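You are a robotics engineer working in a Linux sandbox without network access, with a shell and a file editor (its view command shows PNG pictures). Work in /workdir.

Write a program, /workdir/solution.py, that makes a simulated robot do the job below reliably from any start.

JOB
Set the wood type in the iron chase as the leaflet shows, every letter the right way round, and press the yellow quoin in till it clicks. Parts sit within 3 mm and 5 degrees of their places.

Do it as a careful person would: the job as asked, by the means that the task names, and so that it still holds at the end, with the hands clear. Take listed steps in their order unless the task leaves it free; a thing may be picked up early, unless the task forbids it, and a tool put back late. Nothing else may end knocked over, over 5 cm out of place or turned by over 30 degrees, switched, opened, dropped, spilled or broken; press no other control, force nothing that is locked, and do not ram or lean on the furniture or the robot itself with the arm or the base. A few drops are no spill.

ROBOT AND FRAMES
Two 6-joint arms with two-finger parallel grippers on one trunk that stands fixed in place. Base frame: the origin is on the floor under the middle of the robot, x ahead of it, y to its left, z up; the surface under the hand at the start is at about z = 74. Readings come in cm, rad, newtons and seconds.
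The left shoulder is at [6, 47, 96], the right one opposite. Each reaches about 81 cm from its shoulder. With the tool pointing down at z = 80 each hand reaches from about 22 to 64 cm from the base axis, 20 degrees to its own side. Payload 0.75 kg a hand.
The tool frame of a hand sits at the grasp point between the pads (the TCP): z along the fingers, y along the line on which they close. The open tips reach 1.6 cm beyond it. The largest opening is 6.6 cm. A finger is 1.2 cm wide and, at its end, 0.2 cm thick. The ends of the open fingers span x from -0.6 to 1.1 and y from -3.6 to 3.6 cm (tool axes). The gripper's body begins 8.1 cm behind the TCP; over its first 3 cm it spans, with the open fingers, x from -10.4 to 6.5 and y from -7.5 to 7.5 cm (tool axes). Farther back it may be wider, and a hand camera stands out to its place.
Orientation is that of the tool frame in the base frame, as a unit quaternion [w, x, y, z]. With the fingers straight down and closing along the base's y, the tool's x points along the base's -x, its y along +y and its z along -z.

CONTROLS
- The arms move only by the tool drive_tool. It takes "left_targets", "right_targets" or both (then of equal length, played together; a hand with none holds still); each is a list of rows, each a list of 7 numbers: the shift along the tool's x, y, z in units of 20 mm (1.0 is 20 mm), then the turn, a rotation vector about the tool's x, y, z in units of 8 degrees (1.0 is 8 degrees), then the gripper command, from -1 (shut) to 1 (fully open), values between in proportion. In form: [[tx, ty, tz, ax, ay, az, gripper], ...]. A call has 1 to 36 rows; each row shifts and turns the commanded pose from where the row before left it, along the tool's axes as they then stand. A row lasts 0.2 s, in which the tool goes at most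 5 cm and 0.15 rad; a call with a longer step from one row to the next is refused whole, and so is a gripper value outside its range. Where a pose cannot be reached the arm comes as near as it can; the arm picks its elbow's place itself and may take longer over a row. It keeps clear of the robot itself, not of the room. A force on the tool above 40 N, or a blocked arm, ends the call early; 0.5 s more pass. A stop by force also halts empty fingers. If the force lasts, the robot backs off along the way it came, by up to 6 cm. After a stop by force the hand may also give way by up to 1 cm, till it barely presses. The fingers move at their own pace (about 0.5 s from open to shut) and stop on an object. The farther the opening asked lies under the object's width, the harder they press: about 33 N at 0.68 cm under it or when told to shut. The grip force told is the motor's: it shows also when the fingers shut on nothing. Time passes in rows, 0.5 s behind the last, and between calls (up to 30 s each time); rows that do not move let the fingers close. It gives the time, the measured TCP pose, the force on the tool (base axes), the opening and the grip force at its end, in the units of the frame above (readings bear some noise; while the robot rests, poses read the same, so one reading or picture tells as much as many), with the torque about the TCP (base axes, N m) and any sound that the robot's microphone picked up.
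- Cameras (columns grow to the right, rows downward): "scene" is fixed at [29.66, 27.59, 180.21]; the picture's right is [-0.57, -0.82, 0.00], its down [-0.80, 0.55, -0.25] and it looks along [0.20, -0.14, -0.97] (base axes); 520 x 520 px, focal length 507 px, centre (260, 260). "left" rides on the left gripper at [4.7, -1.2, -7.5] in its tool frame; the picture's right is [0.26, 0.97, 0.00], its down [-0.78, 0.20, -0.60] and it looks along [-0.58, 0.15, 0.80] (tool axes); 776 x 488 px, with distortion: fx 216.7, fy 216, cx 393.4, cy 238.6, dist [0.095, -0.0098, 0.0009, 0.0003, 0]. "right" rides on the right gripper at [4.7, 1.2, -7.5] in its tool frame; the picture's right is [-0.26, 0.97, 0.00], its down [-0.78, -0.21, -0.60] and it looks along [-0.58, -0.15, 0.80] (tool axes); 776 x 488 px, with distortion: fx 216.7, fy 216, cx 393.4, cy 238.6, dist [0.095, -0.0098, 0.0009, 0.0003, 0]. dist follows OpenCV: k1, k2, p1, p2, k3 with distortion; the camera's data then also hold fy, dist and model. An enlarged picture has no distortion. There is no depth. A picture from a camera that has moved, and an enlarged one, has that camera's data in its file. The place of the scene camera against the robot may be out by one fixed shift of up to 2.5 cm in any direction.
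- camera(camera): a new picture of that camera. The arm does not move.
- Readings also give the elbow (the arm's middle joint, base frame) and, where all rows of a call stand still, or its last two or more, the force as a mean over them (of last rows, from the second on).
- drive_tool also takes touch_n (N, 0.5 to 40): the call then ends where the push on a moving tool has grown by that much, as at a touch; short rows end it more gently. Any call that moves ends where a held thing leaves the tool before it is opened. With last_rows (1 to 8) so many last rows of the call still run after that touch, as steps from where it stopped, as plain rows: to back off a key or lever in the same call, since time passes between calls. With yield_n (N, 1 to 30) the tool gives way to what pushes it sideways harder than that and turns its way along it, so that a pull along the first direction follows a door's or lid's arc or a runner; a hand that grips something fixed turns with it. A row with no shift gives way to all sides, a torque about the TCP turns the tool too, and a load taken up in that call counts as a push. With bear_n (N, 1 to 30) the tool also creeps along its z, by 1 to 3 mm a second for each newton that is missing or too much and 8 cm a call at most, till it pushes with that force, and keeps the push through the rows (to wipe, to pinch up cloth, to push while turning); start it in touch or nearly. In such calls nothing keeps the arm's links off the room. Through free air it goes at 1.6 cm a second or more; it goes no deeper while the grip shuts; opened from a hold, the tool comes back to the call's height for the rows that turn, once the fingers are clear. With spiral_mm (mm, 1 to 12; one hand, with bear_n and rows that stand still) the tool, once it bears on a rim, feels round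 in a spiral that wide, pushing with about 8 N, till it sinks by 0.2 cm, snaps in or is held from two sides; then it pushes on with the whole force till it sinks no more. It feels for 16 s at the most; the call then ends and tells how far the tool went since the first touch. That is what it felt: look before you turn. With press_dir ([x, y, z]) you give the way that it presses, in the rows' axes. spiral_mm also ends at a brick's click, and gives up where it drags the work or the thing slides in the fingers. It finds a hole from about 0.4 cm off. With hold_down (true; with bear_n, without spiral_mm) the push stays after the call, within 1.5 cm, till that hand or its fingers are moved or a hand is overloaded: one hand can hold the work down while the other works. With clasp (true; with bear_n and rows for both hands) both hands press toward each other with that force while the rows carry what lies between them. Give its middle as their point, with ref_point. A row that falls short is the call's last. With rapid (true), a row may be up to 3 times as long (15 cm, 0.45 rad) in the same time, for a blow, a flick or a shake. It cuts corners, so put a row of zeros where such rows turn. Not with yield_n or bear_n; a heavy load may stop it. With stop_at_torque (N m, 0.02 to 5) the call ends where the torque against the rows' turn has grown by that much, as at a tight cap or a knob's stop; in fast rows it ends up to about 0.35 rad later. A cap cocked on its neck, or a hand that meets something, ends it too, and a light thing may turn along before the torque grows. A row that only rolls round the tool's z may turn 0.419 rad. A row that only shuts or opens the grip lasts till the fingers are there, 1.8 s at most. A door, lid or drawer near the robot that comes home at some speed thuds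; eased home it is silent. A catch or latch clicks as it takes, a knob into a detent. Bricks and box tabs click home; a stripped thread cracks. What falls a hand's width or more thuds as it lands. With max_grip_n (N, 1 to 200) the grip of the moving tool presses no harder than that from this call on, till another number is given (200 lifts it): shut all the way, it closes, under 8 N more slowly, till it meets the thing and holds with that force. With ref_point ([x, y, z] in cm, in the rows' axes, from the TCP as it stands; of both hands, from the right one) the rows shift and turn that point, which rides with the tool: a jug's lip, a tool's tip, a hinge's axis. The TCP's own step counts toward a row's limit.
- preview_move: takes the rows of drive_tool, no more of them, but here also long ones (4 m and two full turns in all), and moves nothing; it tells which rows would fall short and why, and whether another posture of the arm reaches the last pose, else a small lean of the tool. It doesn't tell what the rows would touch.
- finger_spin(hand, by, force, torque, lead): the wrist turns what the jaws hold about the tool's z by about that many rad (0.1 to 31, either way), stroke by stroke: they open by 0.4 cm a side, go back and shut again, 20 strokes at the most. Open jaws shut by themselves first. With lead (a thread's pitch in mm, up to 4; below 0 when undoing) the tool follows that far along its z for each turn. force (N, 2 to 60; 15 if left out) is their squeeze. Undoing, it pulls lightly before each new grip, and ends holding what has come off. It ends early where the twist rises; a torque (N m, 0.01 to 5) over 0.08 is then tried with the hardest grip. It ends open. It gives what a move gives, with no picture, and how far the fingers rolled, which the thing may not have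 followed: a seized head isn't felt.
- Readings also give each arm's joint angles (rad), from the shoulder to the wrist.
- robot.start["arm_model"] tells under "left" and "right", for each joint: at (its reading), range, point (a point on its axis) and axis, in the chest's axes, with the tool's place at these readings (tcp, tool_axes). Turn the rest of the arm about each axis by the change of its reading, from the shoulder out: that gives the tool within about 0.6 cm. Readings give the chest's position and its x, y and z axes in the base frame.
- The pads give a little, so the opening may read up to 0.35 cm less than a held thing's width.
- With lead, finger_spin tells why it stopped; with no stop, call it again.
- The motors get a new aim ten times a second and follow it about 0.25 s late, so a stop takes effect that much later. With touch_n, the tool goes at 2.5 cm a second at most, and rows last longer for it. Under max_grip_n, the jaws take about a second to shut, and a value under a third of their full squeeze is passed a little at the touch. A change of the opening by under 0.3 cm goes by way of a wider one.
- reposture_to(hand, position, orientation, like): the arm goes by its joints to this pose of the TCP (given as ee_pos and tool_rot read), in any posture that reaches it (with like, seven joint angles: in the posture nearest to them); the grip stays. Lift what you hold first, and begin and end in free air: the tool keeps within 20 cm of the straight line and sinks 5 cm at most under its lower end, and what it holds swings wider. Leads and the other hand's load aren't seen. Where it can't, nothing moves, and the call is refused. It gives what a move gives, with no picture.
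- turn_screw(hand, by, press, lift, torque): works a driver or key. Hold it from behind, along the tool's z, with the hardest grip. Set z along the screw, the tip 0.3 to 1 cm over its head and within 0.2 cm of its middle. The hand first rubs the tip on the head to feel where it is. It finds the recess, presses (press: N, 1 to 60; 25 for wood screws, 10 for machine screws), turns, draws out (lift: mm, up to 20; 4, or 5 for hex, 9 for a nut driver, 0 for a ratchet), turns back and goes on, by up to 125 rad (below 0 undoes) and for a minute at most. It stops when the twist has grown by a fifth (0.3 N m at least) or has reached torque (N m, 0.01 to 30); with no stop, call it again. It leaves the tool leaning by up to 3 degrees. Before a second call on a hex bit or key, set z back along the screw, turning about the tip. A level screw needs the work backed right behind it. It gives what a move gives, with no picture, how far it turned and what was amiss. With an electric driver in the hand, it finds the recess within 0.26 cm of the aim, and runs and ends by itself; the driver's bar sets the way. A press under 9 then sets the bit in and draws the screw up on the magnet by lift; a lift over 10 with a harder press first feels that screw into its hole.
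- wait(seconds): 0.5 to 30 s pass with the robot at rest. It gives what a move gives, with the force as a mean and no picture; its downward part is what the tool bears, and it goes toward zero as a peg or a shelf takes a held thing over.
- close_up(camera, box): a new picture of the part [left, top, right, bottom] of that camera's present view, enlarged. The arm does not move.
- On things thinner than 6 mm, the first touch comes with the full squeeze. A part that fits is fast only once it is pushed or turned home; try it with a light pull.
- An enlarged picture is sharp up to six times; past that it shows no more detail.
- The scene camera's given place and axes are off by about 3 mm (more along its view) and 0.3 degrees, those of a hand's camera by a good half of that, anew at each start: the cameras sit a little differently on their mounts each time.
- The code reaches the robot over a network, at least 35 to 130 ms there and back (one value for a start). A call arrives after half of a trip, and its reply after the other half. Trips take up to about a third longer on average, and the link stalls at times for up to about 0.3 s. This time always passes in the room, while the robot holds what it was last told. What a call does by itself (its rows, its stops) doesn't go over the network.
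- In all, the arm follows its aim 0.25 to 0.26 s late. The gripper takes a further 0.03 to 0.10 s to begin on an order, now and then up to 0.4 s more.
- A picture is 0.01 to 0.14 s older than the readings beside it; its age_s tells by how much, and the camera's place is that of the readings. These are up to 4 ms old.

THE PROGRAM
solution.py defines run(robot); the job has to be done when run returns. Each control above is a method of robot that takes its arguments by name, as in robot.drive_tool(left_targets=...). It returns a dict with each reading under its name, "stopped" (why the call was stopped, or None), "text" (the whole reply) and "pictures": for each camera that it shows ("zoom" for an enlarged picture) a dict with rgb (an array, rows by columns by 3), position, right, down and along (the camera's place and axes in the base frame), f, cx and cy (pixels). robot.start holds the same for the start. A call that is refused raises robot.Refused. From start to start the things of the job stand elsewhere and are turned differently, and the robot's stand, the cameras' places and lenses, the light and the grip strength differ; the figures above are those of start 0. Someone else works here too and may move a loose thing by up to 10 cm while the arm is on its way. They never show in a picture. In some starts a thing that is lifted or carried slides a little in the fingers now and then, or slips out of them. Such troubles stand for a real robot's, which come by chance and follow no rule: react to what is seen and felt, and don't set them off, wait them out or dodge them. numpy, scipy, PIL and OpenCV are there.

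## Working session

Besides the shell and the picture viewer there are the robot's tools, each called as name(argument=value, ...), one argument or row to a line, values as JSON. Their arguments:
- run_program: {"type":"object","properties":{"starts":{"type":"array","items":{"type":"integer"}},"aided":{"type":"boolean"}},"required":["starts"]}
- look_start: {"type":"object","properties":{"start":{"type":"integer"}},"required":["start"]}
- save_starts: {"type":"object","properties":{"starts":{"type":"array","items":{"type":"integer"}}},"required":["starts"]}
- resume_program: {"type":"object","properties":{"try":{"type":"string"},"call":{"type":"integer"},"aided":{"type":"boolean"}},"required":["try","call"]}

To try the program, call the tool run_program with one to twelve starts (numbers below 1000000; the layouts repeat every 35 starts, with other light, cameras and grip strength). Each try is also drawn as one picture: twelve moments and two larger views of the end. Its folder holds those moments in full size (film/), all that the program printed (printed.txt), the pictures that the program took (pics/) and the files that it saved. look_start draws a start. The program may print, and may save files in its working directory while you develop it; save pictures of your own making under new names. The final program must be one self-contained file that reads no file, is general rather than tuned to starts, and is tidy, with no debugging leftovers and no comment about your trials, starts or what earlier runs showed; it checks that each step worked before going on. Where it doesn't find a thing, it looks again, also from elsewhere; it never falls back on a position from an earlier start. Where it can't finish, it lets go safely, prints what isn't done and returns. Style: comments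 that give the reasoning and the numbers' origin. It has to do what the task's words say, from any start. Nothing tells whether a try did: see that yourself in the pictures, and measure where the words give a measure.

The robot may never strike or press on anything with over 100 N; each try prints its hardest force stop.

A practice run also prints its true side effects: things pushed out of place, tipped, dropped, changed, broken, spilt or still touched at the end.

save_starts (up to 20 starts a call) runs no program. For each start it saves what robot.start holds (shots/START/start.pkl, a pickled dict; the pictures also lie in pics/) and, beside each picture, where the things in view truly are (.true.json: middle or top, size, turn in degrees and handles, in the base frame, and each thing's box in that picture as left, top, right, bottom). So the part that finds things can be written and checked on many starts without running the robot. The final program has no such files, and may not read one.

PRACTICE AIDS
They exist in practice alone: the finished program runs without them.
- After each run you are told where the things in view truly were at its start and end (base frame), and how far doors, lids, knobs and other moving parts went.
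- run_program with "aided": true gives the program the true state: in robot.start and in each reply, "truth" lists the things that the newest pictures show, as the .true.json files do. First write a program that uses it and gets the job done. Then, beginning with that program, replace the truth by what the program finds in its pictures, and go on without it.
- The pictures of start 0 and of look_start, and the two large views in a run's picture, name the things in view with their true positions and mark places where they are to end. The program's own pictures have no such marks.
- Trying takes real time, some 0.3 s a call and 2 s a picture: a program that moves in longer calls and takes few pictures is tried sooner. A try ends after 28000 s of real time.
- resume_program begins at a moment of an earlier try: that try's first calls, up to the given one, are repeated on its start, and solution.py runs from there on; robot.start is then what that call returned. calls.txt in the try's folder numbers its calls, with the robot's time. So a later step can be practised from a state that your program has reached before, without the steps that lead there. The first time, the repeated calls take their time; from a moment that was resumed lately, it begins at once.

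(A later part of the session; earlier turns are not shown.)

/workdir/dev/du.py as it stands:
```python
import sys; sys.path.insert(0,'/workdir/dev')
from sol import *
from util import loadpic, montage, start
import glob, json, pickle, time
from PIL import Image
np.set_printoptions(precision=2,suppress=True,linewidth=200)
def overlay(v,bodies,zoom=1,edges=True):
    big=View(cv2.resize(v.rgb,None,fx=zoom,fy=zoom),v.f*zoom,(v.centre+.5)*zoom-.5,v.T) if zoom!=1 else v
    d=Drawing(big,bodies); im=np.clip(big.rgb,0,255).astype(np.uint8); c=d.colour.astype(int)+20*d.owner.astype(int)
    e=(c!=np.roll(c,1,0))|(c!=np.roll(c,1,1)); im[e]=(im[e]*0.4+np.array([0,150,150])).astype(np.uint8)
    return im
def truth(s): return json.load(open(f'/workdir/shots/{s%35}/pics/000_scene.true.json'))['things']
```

```bash
cd /workdir && cat src/g_scene.py; cat dev/hooks.py dev/x2.py; cat build.sh solution.py
```

```text
# ======================================================================================
# What is known of the bench, and how pictures keep it true.
# ======================================================================================

TILE = 28.0     # cm across an enlarged picture of the scene camera: about 18 pixels to the cm
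SURE, LIKELY, DOUBTFUL = 0.75, 0.6, 0.42    # shares of matching edge points; a wrong letter gets 0.3 to 0.65


class Scene:
    def __init__(self, robot):
        self.robot, self.parts = robot, []
        self.eye = None         # the scene camera's pose
        self.leaflet = None
        self.stale = False      # whether something is known to have got away

    def bodies(self, *left_out):
        return [BENCH] + [part for part in self.parts if part not in left_out]

    def missing(self):
        """The kinds of which fewer have been found than the leaflet lists."""
        return [kind for kind in KINDS.values() if self.surplus(kind) < 0]

    def surplus(self, kind):
        return sum(part.kind is kind for part in self.parts) - sum(place.kind is kind for place in PLACES)

    def on_table(self, spot):
        """The pictures on the leaflet are coloured like the parts themselves."""
        return self.leaflet.depth(spot) < -1

    def forget(self, part):
        self.parts.remove(part)
        self.stale = True

    # ---- the scene camera ------------------------------------------------------------

    def enlarge(self, plain, point, width):
        """An enlarged picture, width cm across, about a point."""
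        half = min(width * plain.scale(point), plain.width) / 2
        middle = np.clip(plain.pixels(point), half, np.array([plain.width, plain.height]) - half)
        box = [float(v) for v in (*(middle - half), *(middle + half))]
        view = View.of(self.robot.close_up(camera="scene", box=box)["pictures"]["zoom"])
        view.T = plain.T
        return view

    def find_chase(self):
        """Finds the green mat with the chase on it. Returns the pose of the robot's base, or None."""
        plain = View.of(self.robot.camera(camera="scene")["pictures"]["scene"])
        given = plain.T
        plain.T = shifted(given, (-46, 0, -MAT_HEIGHT))     # the middle of the arms' reach
        plain.T = inv(find_mat(plain)) @ plain.T
        wide = self.enlarge(plain, np.array([-4.5, 0, 0]), 76)
        # Seen from a metre away, a slight tilt and a shift look alike, so the given tilt is kept.
        fit(wide, [BENCH], {wide: np.array([2, 2, 2, 0.005, 0.005, 0.04])}, (14, 10, 6))
        share = fit(wide, [BENCH], {wide: np.array([1, 1, 1, 0.005, 0.005, 0.02])}, (4, 3))[0].get(BENCH, (0, 0))[0]
        if share < DOUBTFUL:
            return None
        self.eye = plain.T = wide.T
        self.leaflet = find_leaflet(plain)
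        base = self.eye @ inv(given)
        heading = rot(EZ * rotvec(base[:3, :3])[2])
        chase = inv(base)[:3, 3] * (1, 1, 0) + EZ * MAT_HEIGHT
        return pose(-heading @ chase, heading)

    def survey(self):
        """With the arms parked: checks the known parts and seeks the others."""
        plain = View.of(self.robot.camera(camera="scene")["pictures"]["scene"])
        plain.T, tiles = self.eye, []
        wanted = [part.middle for part in self.parts] + [spot for spot in block_spots(plain, self.bodies()) if self.on_table(spot)]

        def closer(point, radius):
            around = point + radius * np.vstack([np.eye(3)[:2], -np.eye(3)[:2]])
            around = np.vstack([around[plain.shows(around)], point])
            for tile in tiles:
                if tile.shows(around, 0).all():
                    return tile
            # A new picture leans toward the other things that are to be seen.
            near = np.array([p for p in wanted + [point] if length(p - point) < 0.7 * TILE])
            lean = near.mean(0) - point
            tiles.append(self.enlarge(plain, point + unit(lean) * min(length(lean), TILE / 2 - radius - 1), TILE))
            return tiles[-1]

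        for part in list(self.parts):
            radius = part.kind.half[1] + 2.5
            close, twin = closer(part.middle, radius).window(part.middle, 18, 2 * radius + 2), Part(part.kind, part.T)
            if refine(close, twin, self.bodies(part), (6, 4, 3)) < min(LIKELY, part.match - 0.25):
                self.parts.remove(part)
            elif length((twin.middle - part.middle)[:2]) > 0.3:
                part.T, part.flat = twin.T, twin.flat
        self.detect(plain, closer)
        self.stale = False

    def detect(self, view, closer, carried=()):
        """Adds the parts that a view shows. closer gives the best picture of a point."""
        def known():
            return self.bodies() + list(carried)

        def admit(part, least):
            if part is None or min(part.match, part.purity) < least:
                return
            if any(other.distance(part.middle) < 0.3 for other in self.parts):
                return
            self.parts.append(part)
            if self.surplus(part.kind) > 0:
                self.parts.remove(min((p for p in self.parts if p.kind is part.kind), key=lambda p: p.match))

        for kind in self.missing():
            for T in bar_spots(view, known(), kind) if kind.long else ():
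                if self.surplus(kind) < 0 and self.on_table(T[:3, 3]):
                    admit(match_bar(closer(T[:3, 3], 10.5), T, kind, known()), 0.55)
        # First all letters compete for each spot. What is left over must be one of those still missing,
        # and may be in poor light.
        for first in (True, False):
            tried = []
            while True:
                kinds = [kind for kind in (KINDS.values() if first else self.missing()) if not kind.long]
                spots = [spot for spot in block_spots(view, known())
                         if self.on_table(spot) and all(length(spot - old) > 1 for old in tried)]
                if not spots or len(tried) > 60 or all(kind.long for kind in self.missing()):
                    break
                for spot in spots:
                    tried.append(spot)
                    if all(length((spot - part.middle)[:2]) > 1.5 for part in self.parts):
                        admit(self.identify(closer(spot, 4.5), spot, known(), kinds), LIKELY if first else DOUBTFUL)
                        if not first:
                            break

    @staticmethod
    def identify(view, spot, known, kinds):
        best = None
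        for turns, leans in ((UPRIGHT, UPRIGHT), (UPRIGHT, LEANS), (ON_SIDE, UPRIGHT)):
            if best is None or min(best.match, best.purity) < 0.8:
                part = match_block(view, spot, known, kinds, turns, leans)
                best = part if best is None or part is not None and part.score > best.score else best
        return best

    # ---- the hands' cameras ----------------------------------------------------------

    def look(self, arm, *subjects):
        """Takes a picture from a hand. It improves the arm's calibration and the poses of the parts
        nearby, of its load and of subjects, which may have moved more than others.
        Returns the view, the bodies of the hand, and whether the bench was recognised."""
        view, slopes = arm.photograph(), arm.camera_slopes()
        expected, spread = view.T, np.sqrt(np.diag(slopes @ arm.doubt @ slopes.T))
        hand = fingers(arm.tool, arm.gap)
        if arm.load is not None:
            arm.load.T = arm.tool @ arm.seat
        carried = hand + [arm.load] * (arm.load is not None)
        standing = self.bodies(arm.load)
        near = [part for part in standing[1:] if length(part.middle - view.T[:3, 3]) < 26 + part.kind.half[1]
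                and view.shows(apply(part.T, part.kind.corners)).sum() > 4]
        # How far off the drawing may lie, as an angle.
        blur = spread[3:].max() + spread[:3].max() / view.T[2, 3]
        if blur > 1.5 * DEG:
            aim_view(view, standing, carried, min(2.5 * blur / DEG, 14))
        before = [part.T for part in near]
        freedom = {view: 3 * spread + freedom_of(0.1, 0.4), **{part: freedom_of(0.1, 1.5, part.flat) for part in near}}
        reaches = (24, 16, 10, 5, 3) if blur > 1.5 * DEG else (12, 6, 3) if blur > 0.4 * DEG else (6, 3)
        matches, covariances = fit(view, standing + carried, freedom, reaches, carried)
        share, count = matches.get(BENCH, (0, 0))
        recognised = share > LIKELY and count > 50
        if recognised:
            arm.learn(slopes, offset(view.T, expected), 4 * covariances[view] + np.diag(freedom_of(0.02, 0.07) ** 2))
        for part, T in zip(near, before):
            if matches.get(part, (0, 0))[0] < LIKELY:
                part.T = T
        view.T, hand = arm.tool @ arm.lens, fingers(arm.tool, arm.gap)
        if arm.load is not None:
            arm.load.T = arm.tool @ arm.seat
            self.follow_load(view, arm, standing + hand)
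        for part in near + [part for part in subjects if part not in near]:
            share, count = matches.get(part, (0, 0))
            if part in subjects or recognised and count > 40 and share < LIKELY:
                self.follow_part(view, part, self.bodies(part) + hand, part in subjects)
        return view, hand, recognised

    @staticmethod
    def refit(view, part, others):
        """Fits a part in all its freedom, with a wider search if it isn't found at once."""
        start, best = part.T, (-1, 0, part.T)
        for reaches, freedom in (((8, 5, 3), (0.2, 4)), ((30, 20, 12, 6, 3), (0.5, 12))):
            part.T = start
            found = fit(view, others + [part], {part: freedom_of(*freedom)}, reaches)[0].get(part, (0, 0))
            best = max(best, (*found, part.T), key=lambda result: result[0])
            if best[0] > SURE:
                break
        part.T = best[2] if best[0] > DOUBTFUL else start
        return best[:2]

    def follow_load(self, view, arm, others):
        arm.load.seen = self.refit(view, arm.load, others)[0]
        arm.seat = inv(arm.tool) @ arm.load.T

    def follow_part(self, view, part, others, needed):
        """Fits a part that lies somewhere, and forgets it if it should show but doesn't."""
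        part.seen, count = self.refit(view, part, others)
        if part.seen > DOUBTFUL:
            parts = [body for body in others if isinstance(body, Part)]
            level = turned(part.T, tilt_of(part.T), part.middle)
            bottom = apply(level, part.kind.corners)[:, 2].min()
            hover = bottom - support(np.r_[part.middle[:2], bottom], parts, -0.3)
            part.flat = length(tilt_of(part.T)) < (1.5 if part.kind.long else 4) * DEG and abs(hover) < 0.3
            if part.flat:
                part.T = shifted(level, -hover * EZ)
                fit(view, others + [part], {part: freedom_of(0.2, 3, True)}, (5, 3))
        elif needed or count > 60 and part.seen < 0.3:
            self.forget(part)

    def find_fingers(self, arm, view, hand):
        """Teaches an empty arm where its camera sits, from where its fingers show."""
        before = [finger.T for finger in hand]
        freedom = {finger: freedom_of(0.3, 0.01) for finger in hand}
        matches = fit(view, self.bodies() + hand, freedom, (14, 8, 5, 3))[0]
        if all(matches.get(finger, (0, 0))[0] > LIKELY for finger in hand):
            shift = np.mean([(inv(T) @ finger.T)[:3, 3] for finger, T in zip(hand, before)], 0)
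            arm.learn(np.eye(24)[18:21], -shift, 0.05 ** 2 * np.eye(3))
from du import *
import sol, os
T0=time.time()
LOG=open('log.txt','w',buffering=1) if '/runs/' in os.getcwd() else sys.stdout
def log(*a): print('%4.0f'%(time.time()-T0),*a,file=LOG)
N=[0]
def wrap(cls,name,after=None,before=None):
    f=getattr(cls,name); static=isinstance(cls.__dict__.get(name),staticmethod)
    def g(*a,**k):
        if before: before(*a,**k)
        r=f(*a,**k)
        if after: after(r,*a,**k)
        return r
    setattr(cls,name,staticmethod(g) if static else g)
def ps(p): return '%s(%.2f %.2f %.2f y%.1f t%.1f%s)'%(p.kind.name[:2],*p.middle,np.arctan2(p.T[1,0],p.T[0,0])/DEG,np.arccos(np.clip(p.T[2,2],-1,1))/DEG,'' if p.flat else '~')
def after_look(r,S,arm,*subj):
    v,hand,ok=r; N[0]+=1
    sl=arm.camera_slopes(); sp=np.sqrt(np.diag(sl@arm.doubt@sl.T))
    d=offset(v.T,arm._exp)
    log('look',N[0],arm.name[0],'ok' if ok else 'NO','%.2f/%d'%tuple(LAST[0]),'corr',d[:3],d[3:]/DEG,'sd %.2f %.2f'%(sp[:3].max(),sp[3:].max()/DEG),*['%s %.2f%s'%(ps(p),p.seen,'' if p in S.parts else ' LOST') for p in list(subj)+[arm.load]*(arm.load is not None)])
    os.makedirs('ov',exist_ok=True); Image.fromarray(overlay(v,S.bodies()+hand)).save('ov/%03d.jpg'%N[0],quality=80)
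def after_photo(v,arm): arm._exp=v.T.copy()
LAST=[(0,0)]
_fit=sol.fit
def fit2(view,bodies,freedom,reaches,carried=()):
    r=_fit(view,bodies,freedom,reaches,carried)
    if view in freedom: LAST[0]=r[0].get(BENCH,(0,0))
    return r
sol.fit=fit2
wrap(Scene,'look',after_look); wrap(Arm,'photograph',after_photo)
wrap(Scene,'find_chase',lambda r,S:log('chase',None if r is None else (inv(r)[:3,3],rotvec(r[:3,:3])/DEG),LAST[0]))
wrap(Scene,'survey',lambda r,S:log('survey',len(S.parts),'missing',[k.name for k in S.missing()],' '.join('%s:%d/%d'%(ps(p),p.match*100,p.purity*100) for p in S.parts)))
wrap(Scene,'forget',lambda r,S,p:log('FORGET',ps(p),p.seen))
wrap(Scene,'find_fingers',lambda r,S,a,v,h:log('fingers',a.errors[18:21]))
def lean(T): return np.arccos(-T[2,2])/DEG
def tr(name,fmt=lambda *a,**k:''):
    f=getattr(Job,name)
    def g(J,*a,**k):
        log('>',name,fmt(J,*a,**k),'#%d'%CALLS[0])
        try: return f(J,*a,**k)
        except (Setback,Stuck) as e:
            if not hasattr(e,'told'): e.told=1; log('!!',type(e).__name__,e,'#%d'%CALLS[0]); EVENTS.append(str(e)[:60])
            raise
    setattr(Job,name,g)
CALLS=[0]; EVENTS=[]
class Counting:
    def __init__(s,r): s.r=r; s.start=r.start
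    def __getattr__(s,n):
        f=getattr(s.r,n)
        def g(**k):
            r=f(**k); CALLS[0]+=1
            for l in r['text'].split('\n'):
                if any(w in l.lower() for w in ('sound','click','thud','heard')): log('SOUND',l); EVENTS.append(l[:40])
            return r
        return g
tr('take',lambda J,r:ps(r.part)); tr('put',lambda J,r,a,p:p and p.kind.name); tr('recover'); tr('push',lambda J,p,t,w,at,f:(ps(p),at)); tr('lock'); tr('fetch',lambda J,p,pl,l:(p.kind.name,bool(pl)))
wrap(Job,'lower',lambda r,J,a,T,p:log('  lower',a.name[0],'lean %.0f elbow %.2f'%(lean(T),a.q[2]),r))
wrap(Arm,'grip',lambda r,a,o:log('  grip %.2f gap %.2f'%(o,a.gap)))
def after_slide(r,a,T,stride=0,force=NO_FORCE,free=True,**k):
    if not free:
        p=a.seat[:3,3] if a.load is not None else TIP
        log('  slide',force,apply(a.tool,p),'miss',apply(a.tool,p)-apply(T,p),offset(a.tool,T)[3:]/DEG)
wrap(Arm,'slide',after_slide)
def after_load(r,S,v,a,o):
    d=offset(a.seat,a._seat); log('  seat',d[:3],d[3:]/DEG,'y %.2f'%a.seat[1,3])
wrap(Scene,'follow_load',after_load,lambda S,v,a,o:setattr(a,'_seat',a.seat))
wrap(Route,'grasp',lambda r,R:log('  grasp cost %.1f'%r[0],r[1].name[0],'w',r[3],'tip',apply(r[2],TIP),'lean %.0f'%lean(R.part.T@r[2])))
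wrap(Route,'way_down',lambda r,R,a,f:log('  way',f,r and len(r),r and r[0][0][:3,3],r and r[-1][0][:3,3]))
def save(J,f='job.pkl'):
    st={'arms':[{k:v for k,v in vars(a).items() if k not in ('robot','reply')} for a in J.arms],'parts':[(p.kind.name,p.T,p.flat,p.match) for p in J.scene.parts],'eye':J.scene.eye,'leaflet':J.scene.leaflet.T,'side':J.side,'calls':CALLS[0]}
    for a in st['arms']: a['load']=None
    pickle.dump(st,open(f,'wb'))
def restore(J,f):
    st=pickle.load(open(f,'rb'))
    for a,d in zip(J.arms,st['arms']): vars(a).update(d)
    for k,T,fl,m in st['parts']: p=Part(KINDS[k],T); p.flat=fl; p.match=m; J.scene.parts.append(p)
    J.scene.eye=st['eye']; J.scene.leaflet=Leaflet(st['leaflet']); J.side=st['side']; CALLS[0]=st['calls']
    J.order=sorted(PLACES, key=lambda place: (place.step, -J.side * place.T[1, 3]))
def snap(J):
    os.makedirs('st',exist_ok=True); save(J,'st/%d.pkl'%CALLS[0])
wrap(Job,'advance',before=snap)
JL=open('joints.txt','w',buffering=1) if '/runs/' in os.getcwd() else sys.stdout
def before_follow(a,path,force=NO_FORCE,free=True,**k): a._q0=a.q.copy()
def after_follow(r,a,path,force=NO_FORCE,free=True,**k):
    I=lambda v:np.int32(np.round(np.array(v)*1000)); aim=joints_for(a.shoulder,a.ordered)
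    print('#%d'%CALLS[0],a.name[0],'F' if free else 'c','q',a.q,'d',I(path[-1]-a._q0),'res',I(a.q-path[-1]),'q-aim',I(a.q-aim),'sag',I(a.lag[:,0]),'w',I(a.lag[:,1]),file=JL)
    DATA.append((a.name,free,np.array(force),a._q0,np.array(path),a.q.copy(),aim,a.load is not None,a.reply[a.name+'_wrist_force']))
DATA=[]
wrap(Arm,'follow',after_follow,before_follow)
import atexit
if '/runs/' in os.getcwd(): atexit.register(lambda:pickle.dump(DATA,open('moves.pkl','wb')))
from hooks import *
def run(robot):
    cfg=json.load(open('/workdir/dev/cfg.json')); C=Counting(robot)
    if cfg.get('from'): C.start=start(0)
    J=Job(C)
    if cfg.get('from'): restore(J,'/workdir/runs/'+cfg['from'])
    else: J.prepare()
    try:
        for k in range(cfg.get('n',150)):
            try:
                if not J.advance(): break
            except Setback: J.recover()
    except Stuck as e: print('Not done',e)
    J.survey(); print(EVENTS)
#!/bin/bash
cd /workdir; cat src/[a-z]_*.py > dev/sol.py
import sys; sys.path.insert(0,'/workdir/dev')
import os; os.environ['OMP_NUM_THREADS']='1'
import x2
def run(robot): x2.run(robot)
```

```bash
cd /workdir && cat src/c_vision.py src/d_search.py
```

```text
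# ======================================================================================
# Vision. The known shapes are drawn as a camera should see them, the drawn edges are
# sought in the real picture, and the poses are changed till the two agree.
# ======================================================================================

def chroma(rgb):
    """Red against green, green against blue, and a little brightness, all as logarithms:
    shade and a colour cast then add the same amount to both sides of an edge."""
    logs = np.log(np.asarray(rgb, np.float32) + 10)
    return logs @ np.array([[1, 0, 0], [-1, 1, 0.2], [0, -1, 0]], np.float32)


HUES = chroma(PALETTE)


class View:
    """A picture without distortion, and the pose T of its camera."""

    def __init__(self, rgb, f, centre, T):
        self.rgb, self.f, self.centre, self.T = rgb.astype(np.float32), f, np.array(centre), T
        self.height, self.width = rgb.shape[:2]
        self.hue = chroma(cv2.GaussianBlur(self.rgb, (0, 0), 0.7))

    @classmethod
    def of(cls, picture):
        U, _, V = np.linalg.svd(np.stack([picture[k] for k in ("right", "down", "along")], 1))
        centre = (picture["cx"] - 0.5, picture["cy"] - 0.5)
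        return cls(picture["rgb"], picture["f"], centre, pose(picture["position"], U @ V))

    def pixels(self, points):
        local = apply(inv(self.T), points)
        return self.f * local[..., :2] / np.maximum(local[..., 2:], 1e-3) + self.centre

    def shows(self, points, margin=3):
        uv = self.pixels(points)
        return (uv > margin).all(-1) & (uv < (self.width - 1 - margin, self.height - 1 - margin)).all(-1)

    def point(self, uv, z):
        """Where the ray through a pixel comes to the height z."""
        ray = self.T[:3, :3] @ np.r_[(np.array(uv) - self.centre) / self.f, 1]
        return self.T[:3, 3] + ray * (z - self.T[2, 3]) / ray[2]

    def scale(self, point):
        """Pixels for each cm at a point."""
        return self.f / max(apply(inv(self.T), point)[2], 1.0)

    def window(self, point, scale, size):
        """A square picture, size cm wide, as if the camera looked straight at a point."""
        local = apply(inv(self.T), point)
        R, f, n = rot(turn_between(EZ, local)), scale * length(local), round(size * scale)
        rays = np.dstack([*np.meshgrid(*[(np.arange(n) - (n - 1) / 2) / f] * 2), np.ones((n, n))]) @ R.T
        rgb = cv2.GaussianBlur(self.rgb, (0, 0), max(0.35 * self.scale(point) / scale, 0.1))
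        rgb = sample(rgb, self.f * rays[..., :2] / np.maximum(rays[..., 2:], 1e-3) + self.centre)
        return View(rgb, f, [(n - 1) / 2] * 2, self.T @ pose(R=R))

    def ground_map(self, image, z, step):
        """An image of this view, laid flat on the height z: rows go with x, columns with y."""
        xs, ys = np.arange(AREA[0], AREA[1], step), np.arange(AREA[2], AREA[3], step)
        points = np.dstack([*np.meshgrid(xs, ys, indexing="ij"), np.full((len(xs), len(ys)), z)])
        return np.where(self.shows(points, 0), sample(image, self.pixels(points)), 0), points


def sample(image, uv):
    return cv2.remap(image, uv.astype(np.float32), None, cv2.INTER_LINEAR, borderMode=cv2.BORDER_REPLICATE)


def clip_loop(loop, planes):
    for plane in planes:
        side = loop @ plane
        if (side < 0).any():
            kept = []
            for i in range(len(loop)):
                if (side[i - 1] < 0) != (side[i] < 0):
                    kept.append(loop[i - 1] + (loop[i] - loop[i - 1]) * side[i - 1] / (side[i - 1] - side[i]))
                if side[i] >= 0:
                    kept.append(loop[i])
            loop = np.array(kept).reshape(-1, 3)
    return loop


def fill(image, loops, value):
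    cv2.fillPoly(image, [np.round(loop * 16).astype(np.int32) for loop in loops], value, shift=4)


class Drawing:
    """For each pixel of a view: which body should show, in which colour, and one over its depth."""

    def __init__(self, view, bodies):
        w, h, f, (cx, cy) = view.width, view.height, view.f, view.centre
        self.bodies = list(bodies)
        self.owner, self.colour = np.full((h, w), -1, np.int8), np.full((h, w), UNKNOWN, np.int8)
        self.near = np.full((h, w), 1e-6, np.float32)
        planes = np.array([(f, 0, cx + 2), (-f, 0, w + 2 - cx), (0, f, cy + 2), (0, -f, h + 2 - cy)])
        xs, ys = np.float32((np.arange(w) - cx) / f), np.float32((np.arange(h) - cy) / f)
        to_camera = inv(view.T)
        for number, body in enumerate(self.bodies):
            shape, T = body.shape, to_camera @ body.T
            outside = apply(T, shape.corners) @ planes.T < 0
            if outside.all(0).any():
                continue
            normals = shape.normals @ T[:3, :3].T
            distances = (normals * apply(T, shape.anchors)).sum(1)
            for i in np.nonzero(distances < -1e-6)[0]:
                loops = [clip_loop(apply(T, loop), planes[outside.any(0)]) for loop in shape.loops[i]]
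                loops = [f * v[:, :2] / np.maximum(v[:, 2:], 1e-6) + (cx, cy) for v in loops if len(v) > 2]
                if not loops:
                    continue
                x0, y0 = np.maximum(loops[0].min(0), 0).astype(int)
                x1, y1 = np.minimum(loops[0].max(0) + 2, (w, h)).astype(int)
                if x1 <= x0 or y1 <= y0:
                    continue
                mask, box = np.zeros((y1 - y0, x1 - x0), np.uint8), np.s_[y0:y1, x0:x1]
                fill(mask, [loop - (x0, y0) for loop in loops], 1)
                a, b, c = np.float32(normals[i] / distances[i])
                near = a * xs[x0:x1] + (b * ys[y0:y1, None] + c)
                mask = (mask > 0) & (near > self.near[box])
                np.copyto(self.near[box], near, where=mask)
                np.copyto(self.owner[box], number, where=mask)
                np.copyto(self.colour[box], int(shape.colours[i]), where=mask)

    def at(self, uv):
        """Owner, colour and depth at these pixels."""
        h, w = self.owner.shape
        x, y = np.clip(np.round(uv).astype(int), 0, (w - 1, h - 1)).T
        return self.owner[y, x], self.colour[y, x], 1 / self.near[y, x]


class Edges:
    """Points of a body, the normals of their edges in the picture, and where they were seen."""

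    def __init__(self, body, points, normals, seen, found):
        self.body, self.points, self.normals, self.seen, self.found = body, points, normals, seen, found

    def misfit(self, view):
        """Distances in pixels, and how they change as the body and as the camera moves."""
        world = apply(self.body.T, self.points)
        local = apply(inv(view.T), world)
        xy = local[:, :2] / local[:, 2:]
        error = ((view.f * xy + view.centre - self.seen) * self.normals).sum(1)
        slope = view.f / local[:, 2:] * np.c_[self.normals, -(self.normals * xy).sum(1)] @ view.T[:3, :3].T
        return (error, np.c_[slope, np.cross(world - self.body.T[:3, 3], slope)],
                -np.c_[slope, np.cross(world - view.T[:3, 3], slope)])

    def matches(self, view):
        """Which points were seen where they belong: within 0.6 mm, or 1.2 pixels if that is more."""
        error, slope, _ = self.misfit(view)
        return self.found & (np.abs(error) < np.maximum(1.2, 0.06 * length(slope[:, :3])))


def project_edges(view, points, directions):
    uv = view.pixels(points)
    along = unit(view.pixels(points + 0.01 * directions) - uv)
    return uv, np.c_[-along[:, 1], along[:, 0]], apply(inv(view.T), points)[:, 2]


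def profiles(image, uv, normals, steps):
    """The picture across each edge, as a mean over three lines against its grain."""
    across = uv[:, None] + steps[:, None] * normals[:, None]
    along = 1.2 * np.c_[-normals[:, 1], normals[:, 0]][:, None]
    return (sample(image, across - along) + sample(image, across) + sample(image, across + along)) / 3


def summit(values, best):
    """The place of each row's peak near the column best, to a fraction of a column."""
    best = np.clip(best, 1, values.shape[1] - 2)
    a, b, c = (values[np.arange(len(best)), best + k] for k in (-1, 0, 1))
    return best + np.clip(0.5 * (a - c) / np.minimum(a - 2 * b + c, -1e-6), -1, 1)


def find_edges(view, drawing, body, reach):
    """Seeks the body's edges that should show a change of colour, within reach pixels."""
    shape, number = body.shape, drawing.bodies.index(body)
    if not view.shows(apply(body.T, shape.points[::10])).any():
        return None
    eye = apply(inv(body.T), view.T[:3, 3])
    use = ((eye - shape.points) * shape.normals[shape.faces]).sum(1) > 0
    use &= view.shows(apply(body.T, shape.points))
    points, inside = shape.points[use], shape.colours[shape.faces[use]]
    uv, normals, depth = project_edges(view, apply(body.T, points), shape.directions[use] @ body.T[:3, :3].T)
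    slack = 0.05 + 5 * depth / view.f
    owner, colour, drawn = drawing.at(uv - 1.6 * normals)
    use = (owner == number) & (colour == inside) & (drawn > depth - slack)
    owner, outside, drawn = drawing.at(uv + 1.6 * normals)
    use &= (owner == number) | (drawn > depth - slack * np.where(np.isin(outside, (MAT, TABLE)), 1, 0.3))
    change = HUES[outside] - HUES[inside]
    use &= (length(change) > 0.12) & ((outside != HAND) | (inside == HAND)) & (outside != UNKNOWN)
    if not use.any():
        return None
    points, uv, normals, change = points[use], uv[use], normals[use], change[use]
    # The expected change of hue picks the edge, nearer ones first ...
    hue = profiles(view.hue, uv, normals, np.arange(-reach - 3, reach + 4.0))
    rise = np.einsum("nkc,nc->nk", hue[:, 4:] - hue[:, :-4], change / length(change)[:, None] ** 2)
    steps = np.arange(-reach - 1, reach + 2.0)
    best = np.argmax(np.minimum(rise, 0.5 + 0.3 * rise) * (1 - 0.5 * (steps / (reach + 1)) ** 2), 1)
    found = (rise[np.arange(len(best)), best] > 0.15) & (np.abs(steps[best]) <= reach)
    seen = uv + (summit(rise, best) + steps[0])[:, None] * normals
    # ... and brightness, which the cameras render more sharply than hue, places it.
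    rgb = profiles(view.rgb, seen, normals, np.arange(-3, 3.1, 0.5))
    rise = length(rgb[:, 3:] - rgb[:, :-3])
    seen += (summit(rise, np.argmax(rise * np.hanning(14)[2:-2], 1)) - 4.5)[:, None] * 0.5 * normals
    return Edges(body, points, normals, seen, found)


def find_grid(view, drawing, reach):
    """Seeks the mat's thin bright lines, where they lie more than 16 pixels apart."""
    uv, normals, depth = project_edges(view, *GRID)
    use = view.shows(GRID[0]) & (depth < view.f / 8)
    for step in (-reach - 3, 0, reach + 3):
        use &= drawing.at(uv + step * normals)[1] == MAT
    if not use.any():
        return None
    uv, normals = uv[use], normals[use]
    light = 5 * profiles(view.hue, uv, normals, np.arange(-reach - 3, reach + 4.0))[..., 2]
    left, right = light[:, :-4], light[:, 4:]
    ridge = light[:, 2:-2] - 0.5 * (left + right) - 0.3 * np.abs(left - right)
    best = np.argmax(ridge, 1)
    found = (ridge.max(1) > 0.02) & (np.abs(best - reach - 1) <= reach)
    return Edges(BENCH, GRID[0][use], normals, uv + (summit(ridge, best) - reach - 1)[:, None] * normals, found)


def fit(view, bodies, freedom, reaches, carried=()):
    """Moves what freedom names (bodies, and the view itself with the bodies it carries) till drawing
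    and picture agree. freedom gives each one's expected error as a step. Returns for each body in
    sight the share of its edge points that match and their number, and the movers' covariances."""
    movers = list(freedom)
    starts, seats = [mover.T for mover in movers], [inv(view.T) @ body.T for body in carried]
    prior = 1 / np.concatenate([freedom[mover] for mover in movers]) ** 2
    for reach in reaches:
        drawing = Drawing(view, bodies)
        sought = [body for body in bodies if body in freedom or view in freedom and body is BENCH]
        edges = [find_edges(view, drawing, body, reach) for body in sought]
        if view in freedom and reach <= 5:
            edges.append(find_grid(view, drawing, reach))
        edges = [e for e in edges if e is not None]
        for cut in np.maximum(1.6, 1.3 * reach * 0.65 ** np.arange(4)):
            normal = np.diag(prior)
            pull = -prior * np.concatenate([offset(m.T, T) for m, T in zip(movers, starts)])
            for e in edges:
                error, by_body, by_camera = e.misfit(view)
                # Neighbouring points err alike, so each counts as if it were 1.5 pixels out.
                weight = e.found * np.clip(1 - (error / cut) ** 2, 0, None) ** 2 / 1.5 ** 2
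                moving = [(movers.index(m), J) for m, J in ((e.body, by_body), (view, by_camera)) if m in freedom]
                columns = np.concatenate([6 * k + np.arange(6) for k, _ in moving])
                J = np.hstack([J for _, J in moving])
                normal[np.ix_(columns, columns)] += J.T @ (J * weight[:, None])
                pull[columns] -= J.T @ (weight * error)
            for mover, step in zip(movers, np.linalg.solve(normal, pull).reshape(-1, 6)):
                mover.T = moved(mover.T, step)
        for body, seat in zip(carried, seats):
            body.T = view.T @ seat
    matches = {}
    for e in edges:
        matches[e.body] = np.r_[matches.get(e.body, []), e.matches(view)]
    covariance = np.linalg.inv(normal)
    return ({body: (m.mean(), len(m)) for body, m in matches.items()},
            {m: covariance[6 * k:6 * k + 6, 6 * k:6 * k + 6] for k, m in enumerate(movers)})


def freedom_of(shift, turn, flat=False):
    """Expected errors of a pose in cm and degrees; a flat thing only slides and spins."""
    if flat:
        return np.array([shift, shift, 0.003, 1e-3, 1e-3, turn * DEG])
    return np.array([shift] * 3 + [turn * DEG] * 3)


def aim_view(view, bodies, carried, degrees):
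    """Turns a view whose pose may be several degrees out onto the drawing, by comparing
    small copies of the two at every shift and at several rolls."""
    small = View(cv2.resize(view.rgb, None, fx=0.25, fy=0.25, interpolation=cv2.INTER_AREA),
                 view.f / 4, (view.centre - 1.5) / 4, view.T)
    hidden = cv2.dilate(np.uint8(Drawing(small, carried).owner >= 0), np.ones((5, 5), np.uint8)) > 0

    def detail(hue):
        return (hue - cv2.GaussianBlur(hue, (0, 0), 5)) * ~hidden[..., None]

    border, best = int(np.tan(degrees * DEG) * small.f * 1.3) + 1, (-np.inf, view.T)
    seen = cv2.copyMakeBorder(detail(small.hue), *[border] * 4, cv2.BORDER_CONSTANT)
    for roll in np.linspace(-degrees, degrees, int(degrees) + 1) * DEG:
        small.T = view.T @ pose(R=rot(roll * EZ))
        colour = Drawing(small, bodies).colour
        score = cv2.matchTemplate(seen, detail(cv2.GaussianBlur(HUES[colour], (0, 0), 1)), cv2.TM_CCORR)
        down, right = (np.array(np.unravel_index(score.argmax(), score.shape)) - border) / small.f
        if score.max() > best[0]:
            best = (score.max(), small.T @ pose(R=rot((0.85 * down, -0.85 * right, 0))))
    for body in carried:
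        body.T = best[1] @ inv(view.T) @ body.T
    view.T = best[1]


# ======================================================================================
# Finding parts whose place isn't known.
# ======================================================================================

AREA = (-26, 34, -66, 66)   # the table from its near edge on, as far as the arms reach
WARM = (RIM, YELLOW, WOOD, BROWN)


class Part(Body):
    def __init__(self, kind, T):
        super().__init__(kind.shape, T)
        self.kind, self.flat, self.pushes = kind, False, 0
        # The shares of its edges and of its colour that matched when it was found, what that was worth
        # against other readings of the picture, and the share of edges at the last close look.
        self.match = self.purity = self.score = self.seen = 0.0

    @property
    def middle(self):
        return self.T[:3, 3]

    def distance(self, points, T=None):
        local = apply(inv(self.T if T is None else T), points)
        return np.min([box_distance(local - middle, half) for middle, half in self.kind.boxes], 0)


def warmth(view, drawing, neighbourhood=None):
    """For each pixel, from 1 if it is coloured like wood or the quoin and nothing known accounts for
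    that, to -1 if it isn't so coloured. Sunlight and shade tint things as much as half the
    difference between wood and table, so the tint of the bare ground nearby is taken off."""
    tint = (view.hue - HUES[drawing.colour])[..., :2]
    bare = np.isin(drawing.colour, (TABLE, MAT, IRON, BED))
    usual = np.median(tint[bare], 0) if bare.any() else np.zeros(2)
    if neighbourhood:
        coded = np.uint8(np.clip(128 + 150 * np.where(bare[..., None], tint, usual), 0, 255))
        usual = (np.dstack([cv2.medianBlur(coded[..., k].copy(), neighbourhood | 1) for k in (0, 1)]) - 128.0) / 150
    red, yellow = np.moveaxis(view.hue[..., :2] - usual, -1, 0)
    # The two add up to about 0.8 for wood (0.5 in glare) and to 0.1 at most for ink, mat and table;
    # red is far larger than yellow only in the stars.
    warm = np.clip((red + yellow - 0.33) / 0.15, -1, 1)
    warm = np.minimum(warm, np.clip((0.45 - red + yellow) / 0.15, -1, 1))
    known = cv2.dilate(np.uint8(np.isin(drawing.colour, WARM + (RED, INK))), np.ones((3, 3), np.uint8)) > 0
    hidden = drawing.colour == HAND
    return np.float32(np.where(hidden, 0, np.where(known, np.minimum(warm, 0), warm)))


def stencils(view, kind, poses):
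    """For each pose, how much of each pixel would show the colour of the part's body."""
    # The rim round a letter is only 2 mm wide, so it is drawn three times as large and then reduced.
    box = 3 * view.pixels(apply(poses, SIGNS * kind.half)) + 1
    marks = [3 * view.pixels(apply(poses, np.c_[loop, np.full(len(loop), kind.corners[:, 2].max())])) + 1
             for loop in kind.marks]
    facing = ((view.T[:3, 3] - poses[:, :3, 3]) * poses[:, :3, 2]).sum(1) > kind.half[2]
    masks = []
    for k in range(len(poses)):
        mask = np.zeros((3 * view.height, 3 * view.width), np.float32)
        fill(mask, [cv2.convexHull(np.float32(box[k]))], 1)
        if marks and facing[k]:
            fill(mask, [loop[k] for loop in marks], 0)
        masks.append(cv2.resize(mask, (view.width, view.height), interpolation=cv2.INTER_AREA))
    return np.array(masks)


def support(point, others, margin):
    """The height of what a point could rest on: the bench, or a part that is hardly higher than it."""
    height = ground(*point[:2], margin)
    for other in others:
        top = apply(other.T, other.kind.corners)[:, 2].max()
        if top < point[2] + 0.6 and other.distance(np.r_[point[:2], other.middle[2]]) < margin:
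            height = max(height, top)
    return height


def let_rest(part, eye, others):
    """Slides a part along the line of sight, which one picture tells worst, till it rests."""
    for _ in range(2):
        corners = apply(part.T, part.kind.corners)
        lowest = corners[corners[:, 2].argmin()]
        if part.kind.long:
            # A picture from afar hardly shows a bar's slope either: it lies like a beam on the
            # two points, one on each side of its middle, that hold the middle highest.
            axis, steps = unit(part.T[:3, 1] * (1, 1, 0)), np.arange(0.1, part.kind.half[1], 0.4)
            back, front = (np.array([support(part.middle + side * s * axis, others, 0.3) for s in steps])
                           for side in (-1, 1))
            slopes = (front - back[:, None]) / (steps + steps[:, None])
            heights = front - slopes * steps
            best = np.unravel_index(heights.argmax(), heights.shape)
            part.T = turned(part.T, turn_between(part.T[:3, 1], axis + slopes[best] * EZ), part.middle)
            part.flat = part.flat and abs(slopes[best]) < 0.01
            up = np.abs(part.T[2, :3]).argmax()
            drop = part.middle[2] - part.kind.half[up] - heights[best]
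        elif part.flat:
            drop = lowest[2] - support(np.r_[part.middle[:2], lowest[2]], others, 0.3)
        else:
            drop = lowest[2] - support(lowest, others, -0.3)
        ray = part.middle - eye
        part.T = shifted(part.T, -ray * drop / ray[2])


def tilt_of(T):
    """The turn that would lay a part flat on the face that it is nearest to lying on."""
    axis = np.abs(T[2, :3]).argmax()
    return turn_between(T[:3, axis] * np.sign(T[2, axis]), EZ)


def refine(view, part, known, reaches):
    """Fits a part that is roughly in place, first freely, then as lying flat if it nearly does.
    Returns the share of its edge points that match."""
    bodies, others = known + [part], [body for body in known if isinstance(body, Part)]
    part.flat = length(tilt_of(part.T)) < DEG
    let_rest(part, view.T[:3, 3], others)
    fit(view, bodies, {part: freedom_of(0.4, 12, part.kind.long)}, reaches)
    # A block that rests on the board's edge leans by 10 degrees at least.
    part.flat = length(tilt_of(part.T)) < 7 * DEG
    if part.flat:
        part.T = turned(part.T, tilt_of(part.T), part.middle)
    let_rest(part, view.T[:3, 3], others)
    freedom = freedom_of(0.3, 4, True) if part.flat else freedom_of(0.2, 3) * (1, 1, 0.1, 1, 1, 1)
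    return fit(view, bodies, {part: freedom}, reaches[-2:])[0].get(part, (0, 0))[0]


def coverage(view, warm, part):
    """How much unexplained colour a part would account for, in square cm, less what it would
    add wrongly; and that as a share of its own area."""
    mask = stencils(view, part.kind, part.T[None])[0] > 0.5
    gain = warm[mask].sum()
    return gain / view.scale(part.middle) ** 2, gain / max(np.abs(warm[mask]).sum(), 1)


def spins(turns, step, span=360):
    return np.array([rot(EZ * a * DEG) @ rot(turn) for turn in turns for a in np.arange(0, span, step)])


UPRIGHT = [np.zeros(3)]
ON_SIDE = [EX * np.pi / 2, EX * -np.pi / 2, EY * np.pi / 2, EY * -np.pi / 2, EY * np.pi]
# Blocks that lie on the board's edge lean by up to 30 degrees; the fit makes up for 12.
LEANS = [rot(EZ * a * DEG) @ EX * 21 * DEG for a in range(0, 360, 45)]


def match_block(view, spot, known, kinds, turns, leans):
    """The part of these kinds that best explains the picture near a spot."""
    scale, size, slide = 7, 7.2, 11     # pixels to the cm, window in cm, and pixels searched each way
    window, wide = view.window(spot, scale, size), view.window(spot, scale, size + 2 * slide / scale)
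    warm = warmth(wide, Drawing(wide, known))
    patches = np.lib.stride_tricks.sliding_window_view(warm, window.rgb.shape[:2])
    patches = patches.reshape(-1, window.width ** 2)
    guesses = []
    for kind in kinds:
        upright = spins(turns, 10, 360 / kind.fold if turns is UPRIGHT else 360)
        poses = pose(spot, np.concatenate([rot(lean) @ upright for lean in leans]))
        scores = stencils(window, kind, poses).reshape(len(poses), -1) @ patches.T
        for k in np.argsort(-scores.max(1))[:1 if turns is UPRIGHT else 8]:
            down, right = (np.array(divmod(scores[k].argmax(), 2 * slide + 1)) - slide) / scale
            guesses.append((scores[k].max(), kind, shifted(poses[k], window.T[:3, :3] @ (right, down, 0))))
    guesses.sort(key=lambda guess: -guess[0])
    close = view.window(spot, 18, 12)
    warm, parts = warmth(close, Drawing(close, known)), []
    for score, kind, T in guesses[:3 if turns is UPRIGHT else 10]:
        if score > max(0.7 * guesses[0][0], 0.7 * scale ** 2):
            part = Part(kind, T)
            part.match = refine(close, part, known, (6, 4, 3))
            gain, part.purity = coverage(close, warm, part)
            part.score = gain * part.match
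            parts.append(part)
    return max(parts, key=lambda part: part.score, default=None)


def match_bar(view, T, kind, known):
    """The strip or quoin that best explains the picture near a rough pose."""
    close = view.window(T[:3, 3], 18, 24)
    warm, parts = warmth(close, Drawing(close, known), 150), []
    for roll in (0, 90, -90, 180) if kind.marks else (0, 90):
        part = Part(kind, T @ pose(R=rot(EY * roll * DEG)))
        part.match = refine(close, part, known, (14, 8, 4, 3))
        gain, part.purity = coverage(close, warm, part)
        part.score = gain * part.match
        parts.append(part)
    return max(parts, key=lambda part: part.score)


def best_match(image, points, angles, patches):
    """Slides and turns a pattern of weighted rectangles over a ground map. Returns for each cell the
    best score, from -1 to 1 times the map's values, and the angle that gave it."""
    step = points[1, 0, 0] - points[0, 0, 0]
    n = int(max(length(np.array(outline)).max() for outline, _ in patches) / step) + 1
    best, which = np.full(image.shape, -np.inf), np.zeros(image.shape)
    for angle in angles:
        kernel = np.zeros((2 * n + 1, 2 * n + 1), np.float32)
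        for outline, weight in patches:
            fill(kernel, [(np.array(outline) @ rot(EZ * angle)[:2, :2].T)[:, ::-1] / step + n], weight)
        score = cv2.filter2D(np.float32(image), -1, kernel / np.abs(kernel).sum(), borderType=cv2.BORDER_CONSTANT)
        best, which = np.maximum(score, best), np.where(score > best, angle, which)
    return best, which


def best_pose(image, points, angles, patches):
    best, which = best_match(image, points, angles, patches)
    cell = np.unravel_index(best.argmax(), best.shape)
    return pose(points[cell], rot(EZ * which[cell]))


def find_mat(view):
    """The rough pose of the chase: a gap in a green rectangle."""
    green, points = view.ground_map(np.clip((np.median(view.hue[..., 0]) - view.hue[..., 0]) / 0.2, 0, 1), 0, 0.5)
    return best_pose(green, points, np.arange(-45, 46, 3) * DEG,
                     [(rect(*np.add(BOARD, (-3, 3, -3, 3))), -1), (rect(*BOARD), 1), (CHASE_OUTLINE, -2)])


def find_leaflet(view):
    """Behind the board, the leaflet's lower edge is a line along which the picture turns brighter."""
    light, points = view.ground_map(view.hue[..., 2], TABLE_Z, 0.25)
    ahead, behind = np.roll(light, 2, 0), np.roll(light, -2, 0)
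    rise = np.clip((behind - ahead) / 0.05, 0, 1) * (ahead > 0) * (points[..., 0] > BOARD[1] + 2)
    return Leaflet(best_pose(rise, points, np.arange(-30, 31) * DEG, [(centred((0.5, Leaflet.WIDTH)), 1)]))


def bar_spots(view, known, kind):
    """Rough poses of long bars of a kind's colour, the likeliest first."""
    step, drawing = 0.25, Drawing(view, known)
    warm = warmth(view, drawing, round(12 * view.scale(np.zeros(3))))
    yellow = view.hue[..., 1] - view.hue[..., 0] - np.median(view.hue[..., 1] - view.hue[..., 0]) > 0.35
    warm = np.where(yellow == (kind.colour == YELLOW), warm, np.minimum(warm, 0))
    warm, points = view.ground_map(warm, 0.6, step)
    # A bar is warm all along and has cold ground on both sides, unlike a chain of blocks.
    patches = [(centred((width, 2 * kind.half[1])), weight) for width, weight in ((5.0, -0.3), (2.8, 0), (1.5, 1))]
    best, which = best_match(warm, points, np.arange(0, 180, 3) * DEG, patches)
    return [pose(points[k], rot(EZ * which[k])) for k in peaks(best, 0.4, 3 / step)[:6]]


def block_spots(view, known):
    """Middles of patches of unexplained wood colour, the largest first."""
    step = 0.25
    warm = warmth(view, Drawing(view, known), round(12 * view.scale(np.zeros(3))))
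    warm, points = view.ground_map(np.clip(warm + 0.5, 0, 1), 1.0, step)
    amount = cv2.GaussianBlur(warm, (0, 0), 1.1 / step)
    return [points[k] for k in peaks(amount, 0.15, 1.2 / step)]


def peaks(image, least, radius):
    highest = cv2.dilate(image, np.ones((2 * int(radius) + 1,) * 2, np.uint8))
    return sorted(zip(*np.nonzero((image >= highest) & (image > least))), key=lambda k: -image[k])
```

```bash
cd /workdir && cat dev/du.py; tail -30 runs/016_start14/joints.txt; cat runs/016_start14/log.txt | cut -c1-200 | head -40; ls runs
```

```text
import sys; sys.path.insert(0,'/workdir/dev')
from sol import *
from util import loadpic, montage, start
import glob, json, pickle, time
from PIL import Image
np.set_printoptions(precision=2,suppress=True,linewidth=200)
def overlay(v,bodies,zoom=1,edges=True):
    big=View(cv2.resize(v.rgb,None,fx=zoom,fy=zoom),v.f*zoom,(v.centre+.5)*zoom-.5,v.T) if zoom!=1 else v
    d=Drawing(big,bodies); im=np.clip(big.rgb,0,255).astype(np.uint8); c=d.colour.astype(int)+20*d.owner.astype(int)
    e=(c!=np.roll(c,1,0))|(c!=np.roll(c,1,1)); im[e]=(im[e]*0.4+np.array([0,150,150])).astype(np.uint8)
    return im
def truth(s): return json.load(open(f'/workdir/shots/{s%35}/pics/000_scene.true.json'))['things']
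#71 r F q [ 0.93  0.13  2.43 -0.63  0.62 -1.25] d [  225  -816  1560  -766  -577 -3416] res [ -2 -27   8  11 -11 -16] q-aim [ -9  14  -2   6   2 -10] sag [ -3   5   6   4   0 -14] w [ 7 10  9  3  2  4]
#73 r F q [ 0.93  0.24  2.44 -0.72  0.55 -1.15] d [   1  126   -5 -114  -68  134] res [ -3 -18   3  31   8 -39] q-aim [-12 -23  18  37  11 -58] sag [ -5  -9   8  30   7 -36] w [ 7 14 10  4  3  8]
#74 r F q [ 0.93  0.24  2.43 -0.72  0.55 -1.15] d [  3  18  -3 -31  -8  39] res [ -3 -18   2  31   9 -39] q-aim [-15 -41  11  65  19 -83] sag [ -8 -24   8  52  13 -57] w [ 7 15 10  5  3  8]
#75 r F q [ 0.93  0.24  2.43 -0.72  0.55 -1.15] d [  3  18  -2 -31  -9  39] res [ -2 -17   2  31   9 -40] q-aim [ -17  -57   10   89   25 -104] sag [-10 -40   8  75  19 -79] w [ 7 16 10  5  4  8]
#76 r F q [ 0.93  0.14  2.42 -0.64  0.64 -1.25] d [   0  -83   -7   87   72 -103] res [ -1 -15  -6  -9  14   3] q-aim [-10 -38  12  60  29 -67] sag [-10 -51   4  69  28 -76] w [ 7 13  9  5  1  8]
#78 r F q [ 0.65  0.07  1.85 -0.07  1.27  0.03] d [-293 -190 -584  702  689 1129] res [ 11  64  11 -69 -33  83] q-aim [ 8  1 24 -5 -6 -1] sag [  0 -23  14  41   0 -49] w [ 7 10 10  5  2  6]
#79 r F q [ 1.66 -0.38  2.17 -0.03  1.37  0.06] d [1003 -472  327   69  103  -19] res [  1  20   0 -35  -2  51] q-aim [-6  7  4  1 -4 -4] sag [  1  -5  14  12  -2 -21] w [ 7 13 10  5  2  4]
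#89 r F q [ 0.63  0.03  1.83 -0.01  1.31 -0.04] d [-1015   388  -338    35   -68  -115] res [-9 23 -7 -8  5 20] q-aim [-1  5 16 -1  6  3] sag [-7 14  8  4  3 -5] w [5 9 8 5 3 8]
#90 r F q [ 0.94  0.16  2.42 -0.64  0.62 -1.24] d [  301   131   596  -635  -681 -1199] res [ 3  0 -6  5 -2 -7] q-aim [-9  5 -6 14  4 -4] sag [ -4  15   3   9   1 -11] w [5 9 9 5 3 7]
#92 r F q [ 0.94  0.16  2.43 -0.65  0.63 -1.22] d [-5  0  2  2  9 -1] res [ 4  1  0 -8 -1 13] q-aim [ 5 15  3 -4 -4  2] sag [ -2  15   3   5   0 -11] w [7 9 9 5 4 7]
#93 r F q [ 0.93  0.23  2.44 -0.73  0.56 -1.13] d [ -5  98   7 -98 -82 112] res [  1 -27   5  23  16 -17] q-aim [  6 -21  -1  32  20 -36] sag [ -1 -10   7  23  12 -22] w [ 7 10  9  5  5  8]
#94 r F q [ 0.93  0.15  2.43 -0.65  0.63 -1.22] d [  0 -74  -6  79  63 -93] res [ 0 -3 -2 -3 10  6] q-aim [-1 -3 15 15 17 -8] sag [ -1 -12   6  20  19 -18] w [7 9 8 5 3 8]
#96 r F q [ 0.64  0.03  1.84 -0.01  1.28 -0.04] d [-290 -160 -594  670  689 1150] res [ -4  23   8 -14 -20  15] q-aim [  3   2  22   2  -4 -11] sag [-4  9 13  7  0 -4] w [7 7 9 5 4 7]
#97 r F q [ 1.66 -0.41  2.17 -0.    1.38  0.01] d [1018 -431  331   14   90   49] res [ 5 -2 -6  0  5  3] q-aim [-7 14 -2  2  2 -8] sag [ 0  7  8  7  5 -1] w [ 6  7 10  5  4  7]
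  32 > fetch ('E', True) #69
  32   grasp cost 0.9 r w 3.4 tip [0.   0.   0.38] lean 20
  32 > take E(-14.84 -29.85 1.00 y-118.4 t0.0) #69
  32   grasp cost 0.9 r w 3.4 tip [0.   0.   0.38] lean 20
  39 look 1 r ok 0.98/256 corr [-0.01 -0.01 -0.01] [-0.01  0.03  0.01] sd 0.03 0.09 E(-14.82 -29.83 1.00 y-118.3 t0.0) 0.95
  39   grasp cost 0.1 r w 3.4 tip [0.   0.   0.38] lean 20
  41   lower r lean 20 elbow 2.43 [-0.14 -0.04  0.38]
  41 !! Setback the fingers didn't get down beside E #75
  41 > recover  #75
  55 survey 19 missing [] st(-14.45 26.36 0.58 y172.6 t0.0):94/0 st(-16.35 -18.14 0.58 y7.3 t0.0):95/0 qu(-16.60 0.03 0.55 y-0.4 t0.0):84/0 Y(8.22 28.18 1.00 y-18.1 t0.0):89/0 M(5.99 -6.04 1.30 y-0.0 
  55 > fetch ('E', True) #88
  55   grasp cost 1.4 r w 3.4 tip [0.   0.   0.38] lean 20
  55 > take E(-14.82 -29.83 1.00 y-118.3 t0.0) #88
  55   grasp cost 1.4 r w 3.4 tip [0.   0.   0.38] lean 20
  62 look 2 r ok 0.97/237 corr [-0.01  0.01  0.  ] [0.02 0.03 0.02] sd 0.03 0.08 E(-14.80 -29.84 1.00 y-118.3 t0.0) 0.96
  62   grasp cost 0.1 r w 3.4 tip [0.   0.   0.38] lean 20
  64   lower r lean 20 elbow 2.44 [-0.11 -0.11  0.64]
  64 !! Setback the fingers didn't get down beside E #93
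  64 > recover  #93
  80 survey 19 missing [] st(-14.45 26.36 0.58 y172.6 t0.0):94/0 st(-16.36 -18.13 0.58 y7.4 t0.0):95/0 qu(-16.60 0.03 0.55 y-0.4 t0.0):84/0 Y(8.22 28.18 1.00 y-18.1 t0.0):89/0 M(5.99 -6.04 1.30 y-0.0 
002_start1
004_start0
005_start0
006_start0
006_start26
006_start29
007_start0
008_start0
008_start15
008_start20
008_start24
008_start26
008_start29
008_start4
008_start5
009_start24
009_start5
010_start5
011_start26
011_start5
012_start0
012_start4
012_start7
013_start14
014_start14
015_start14
016_start14
```

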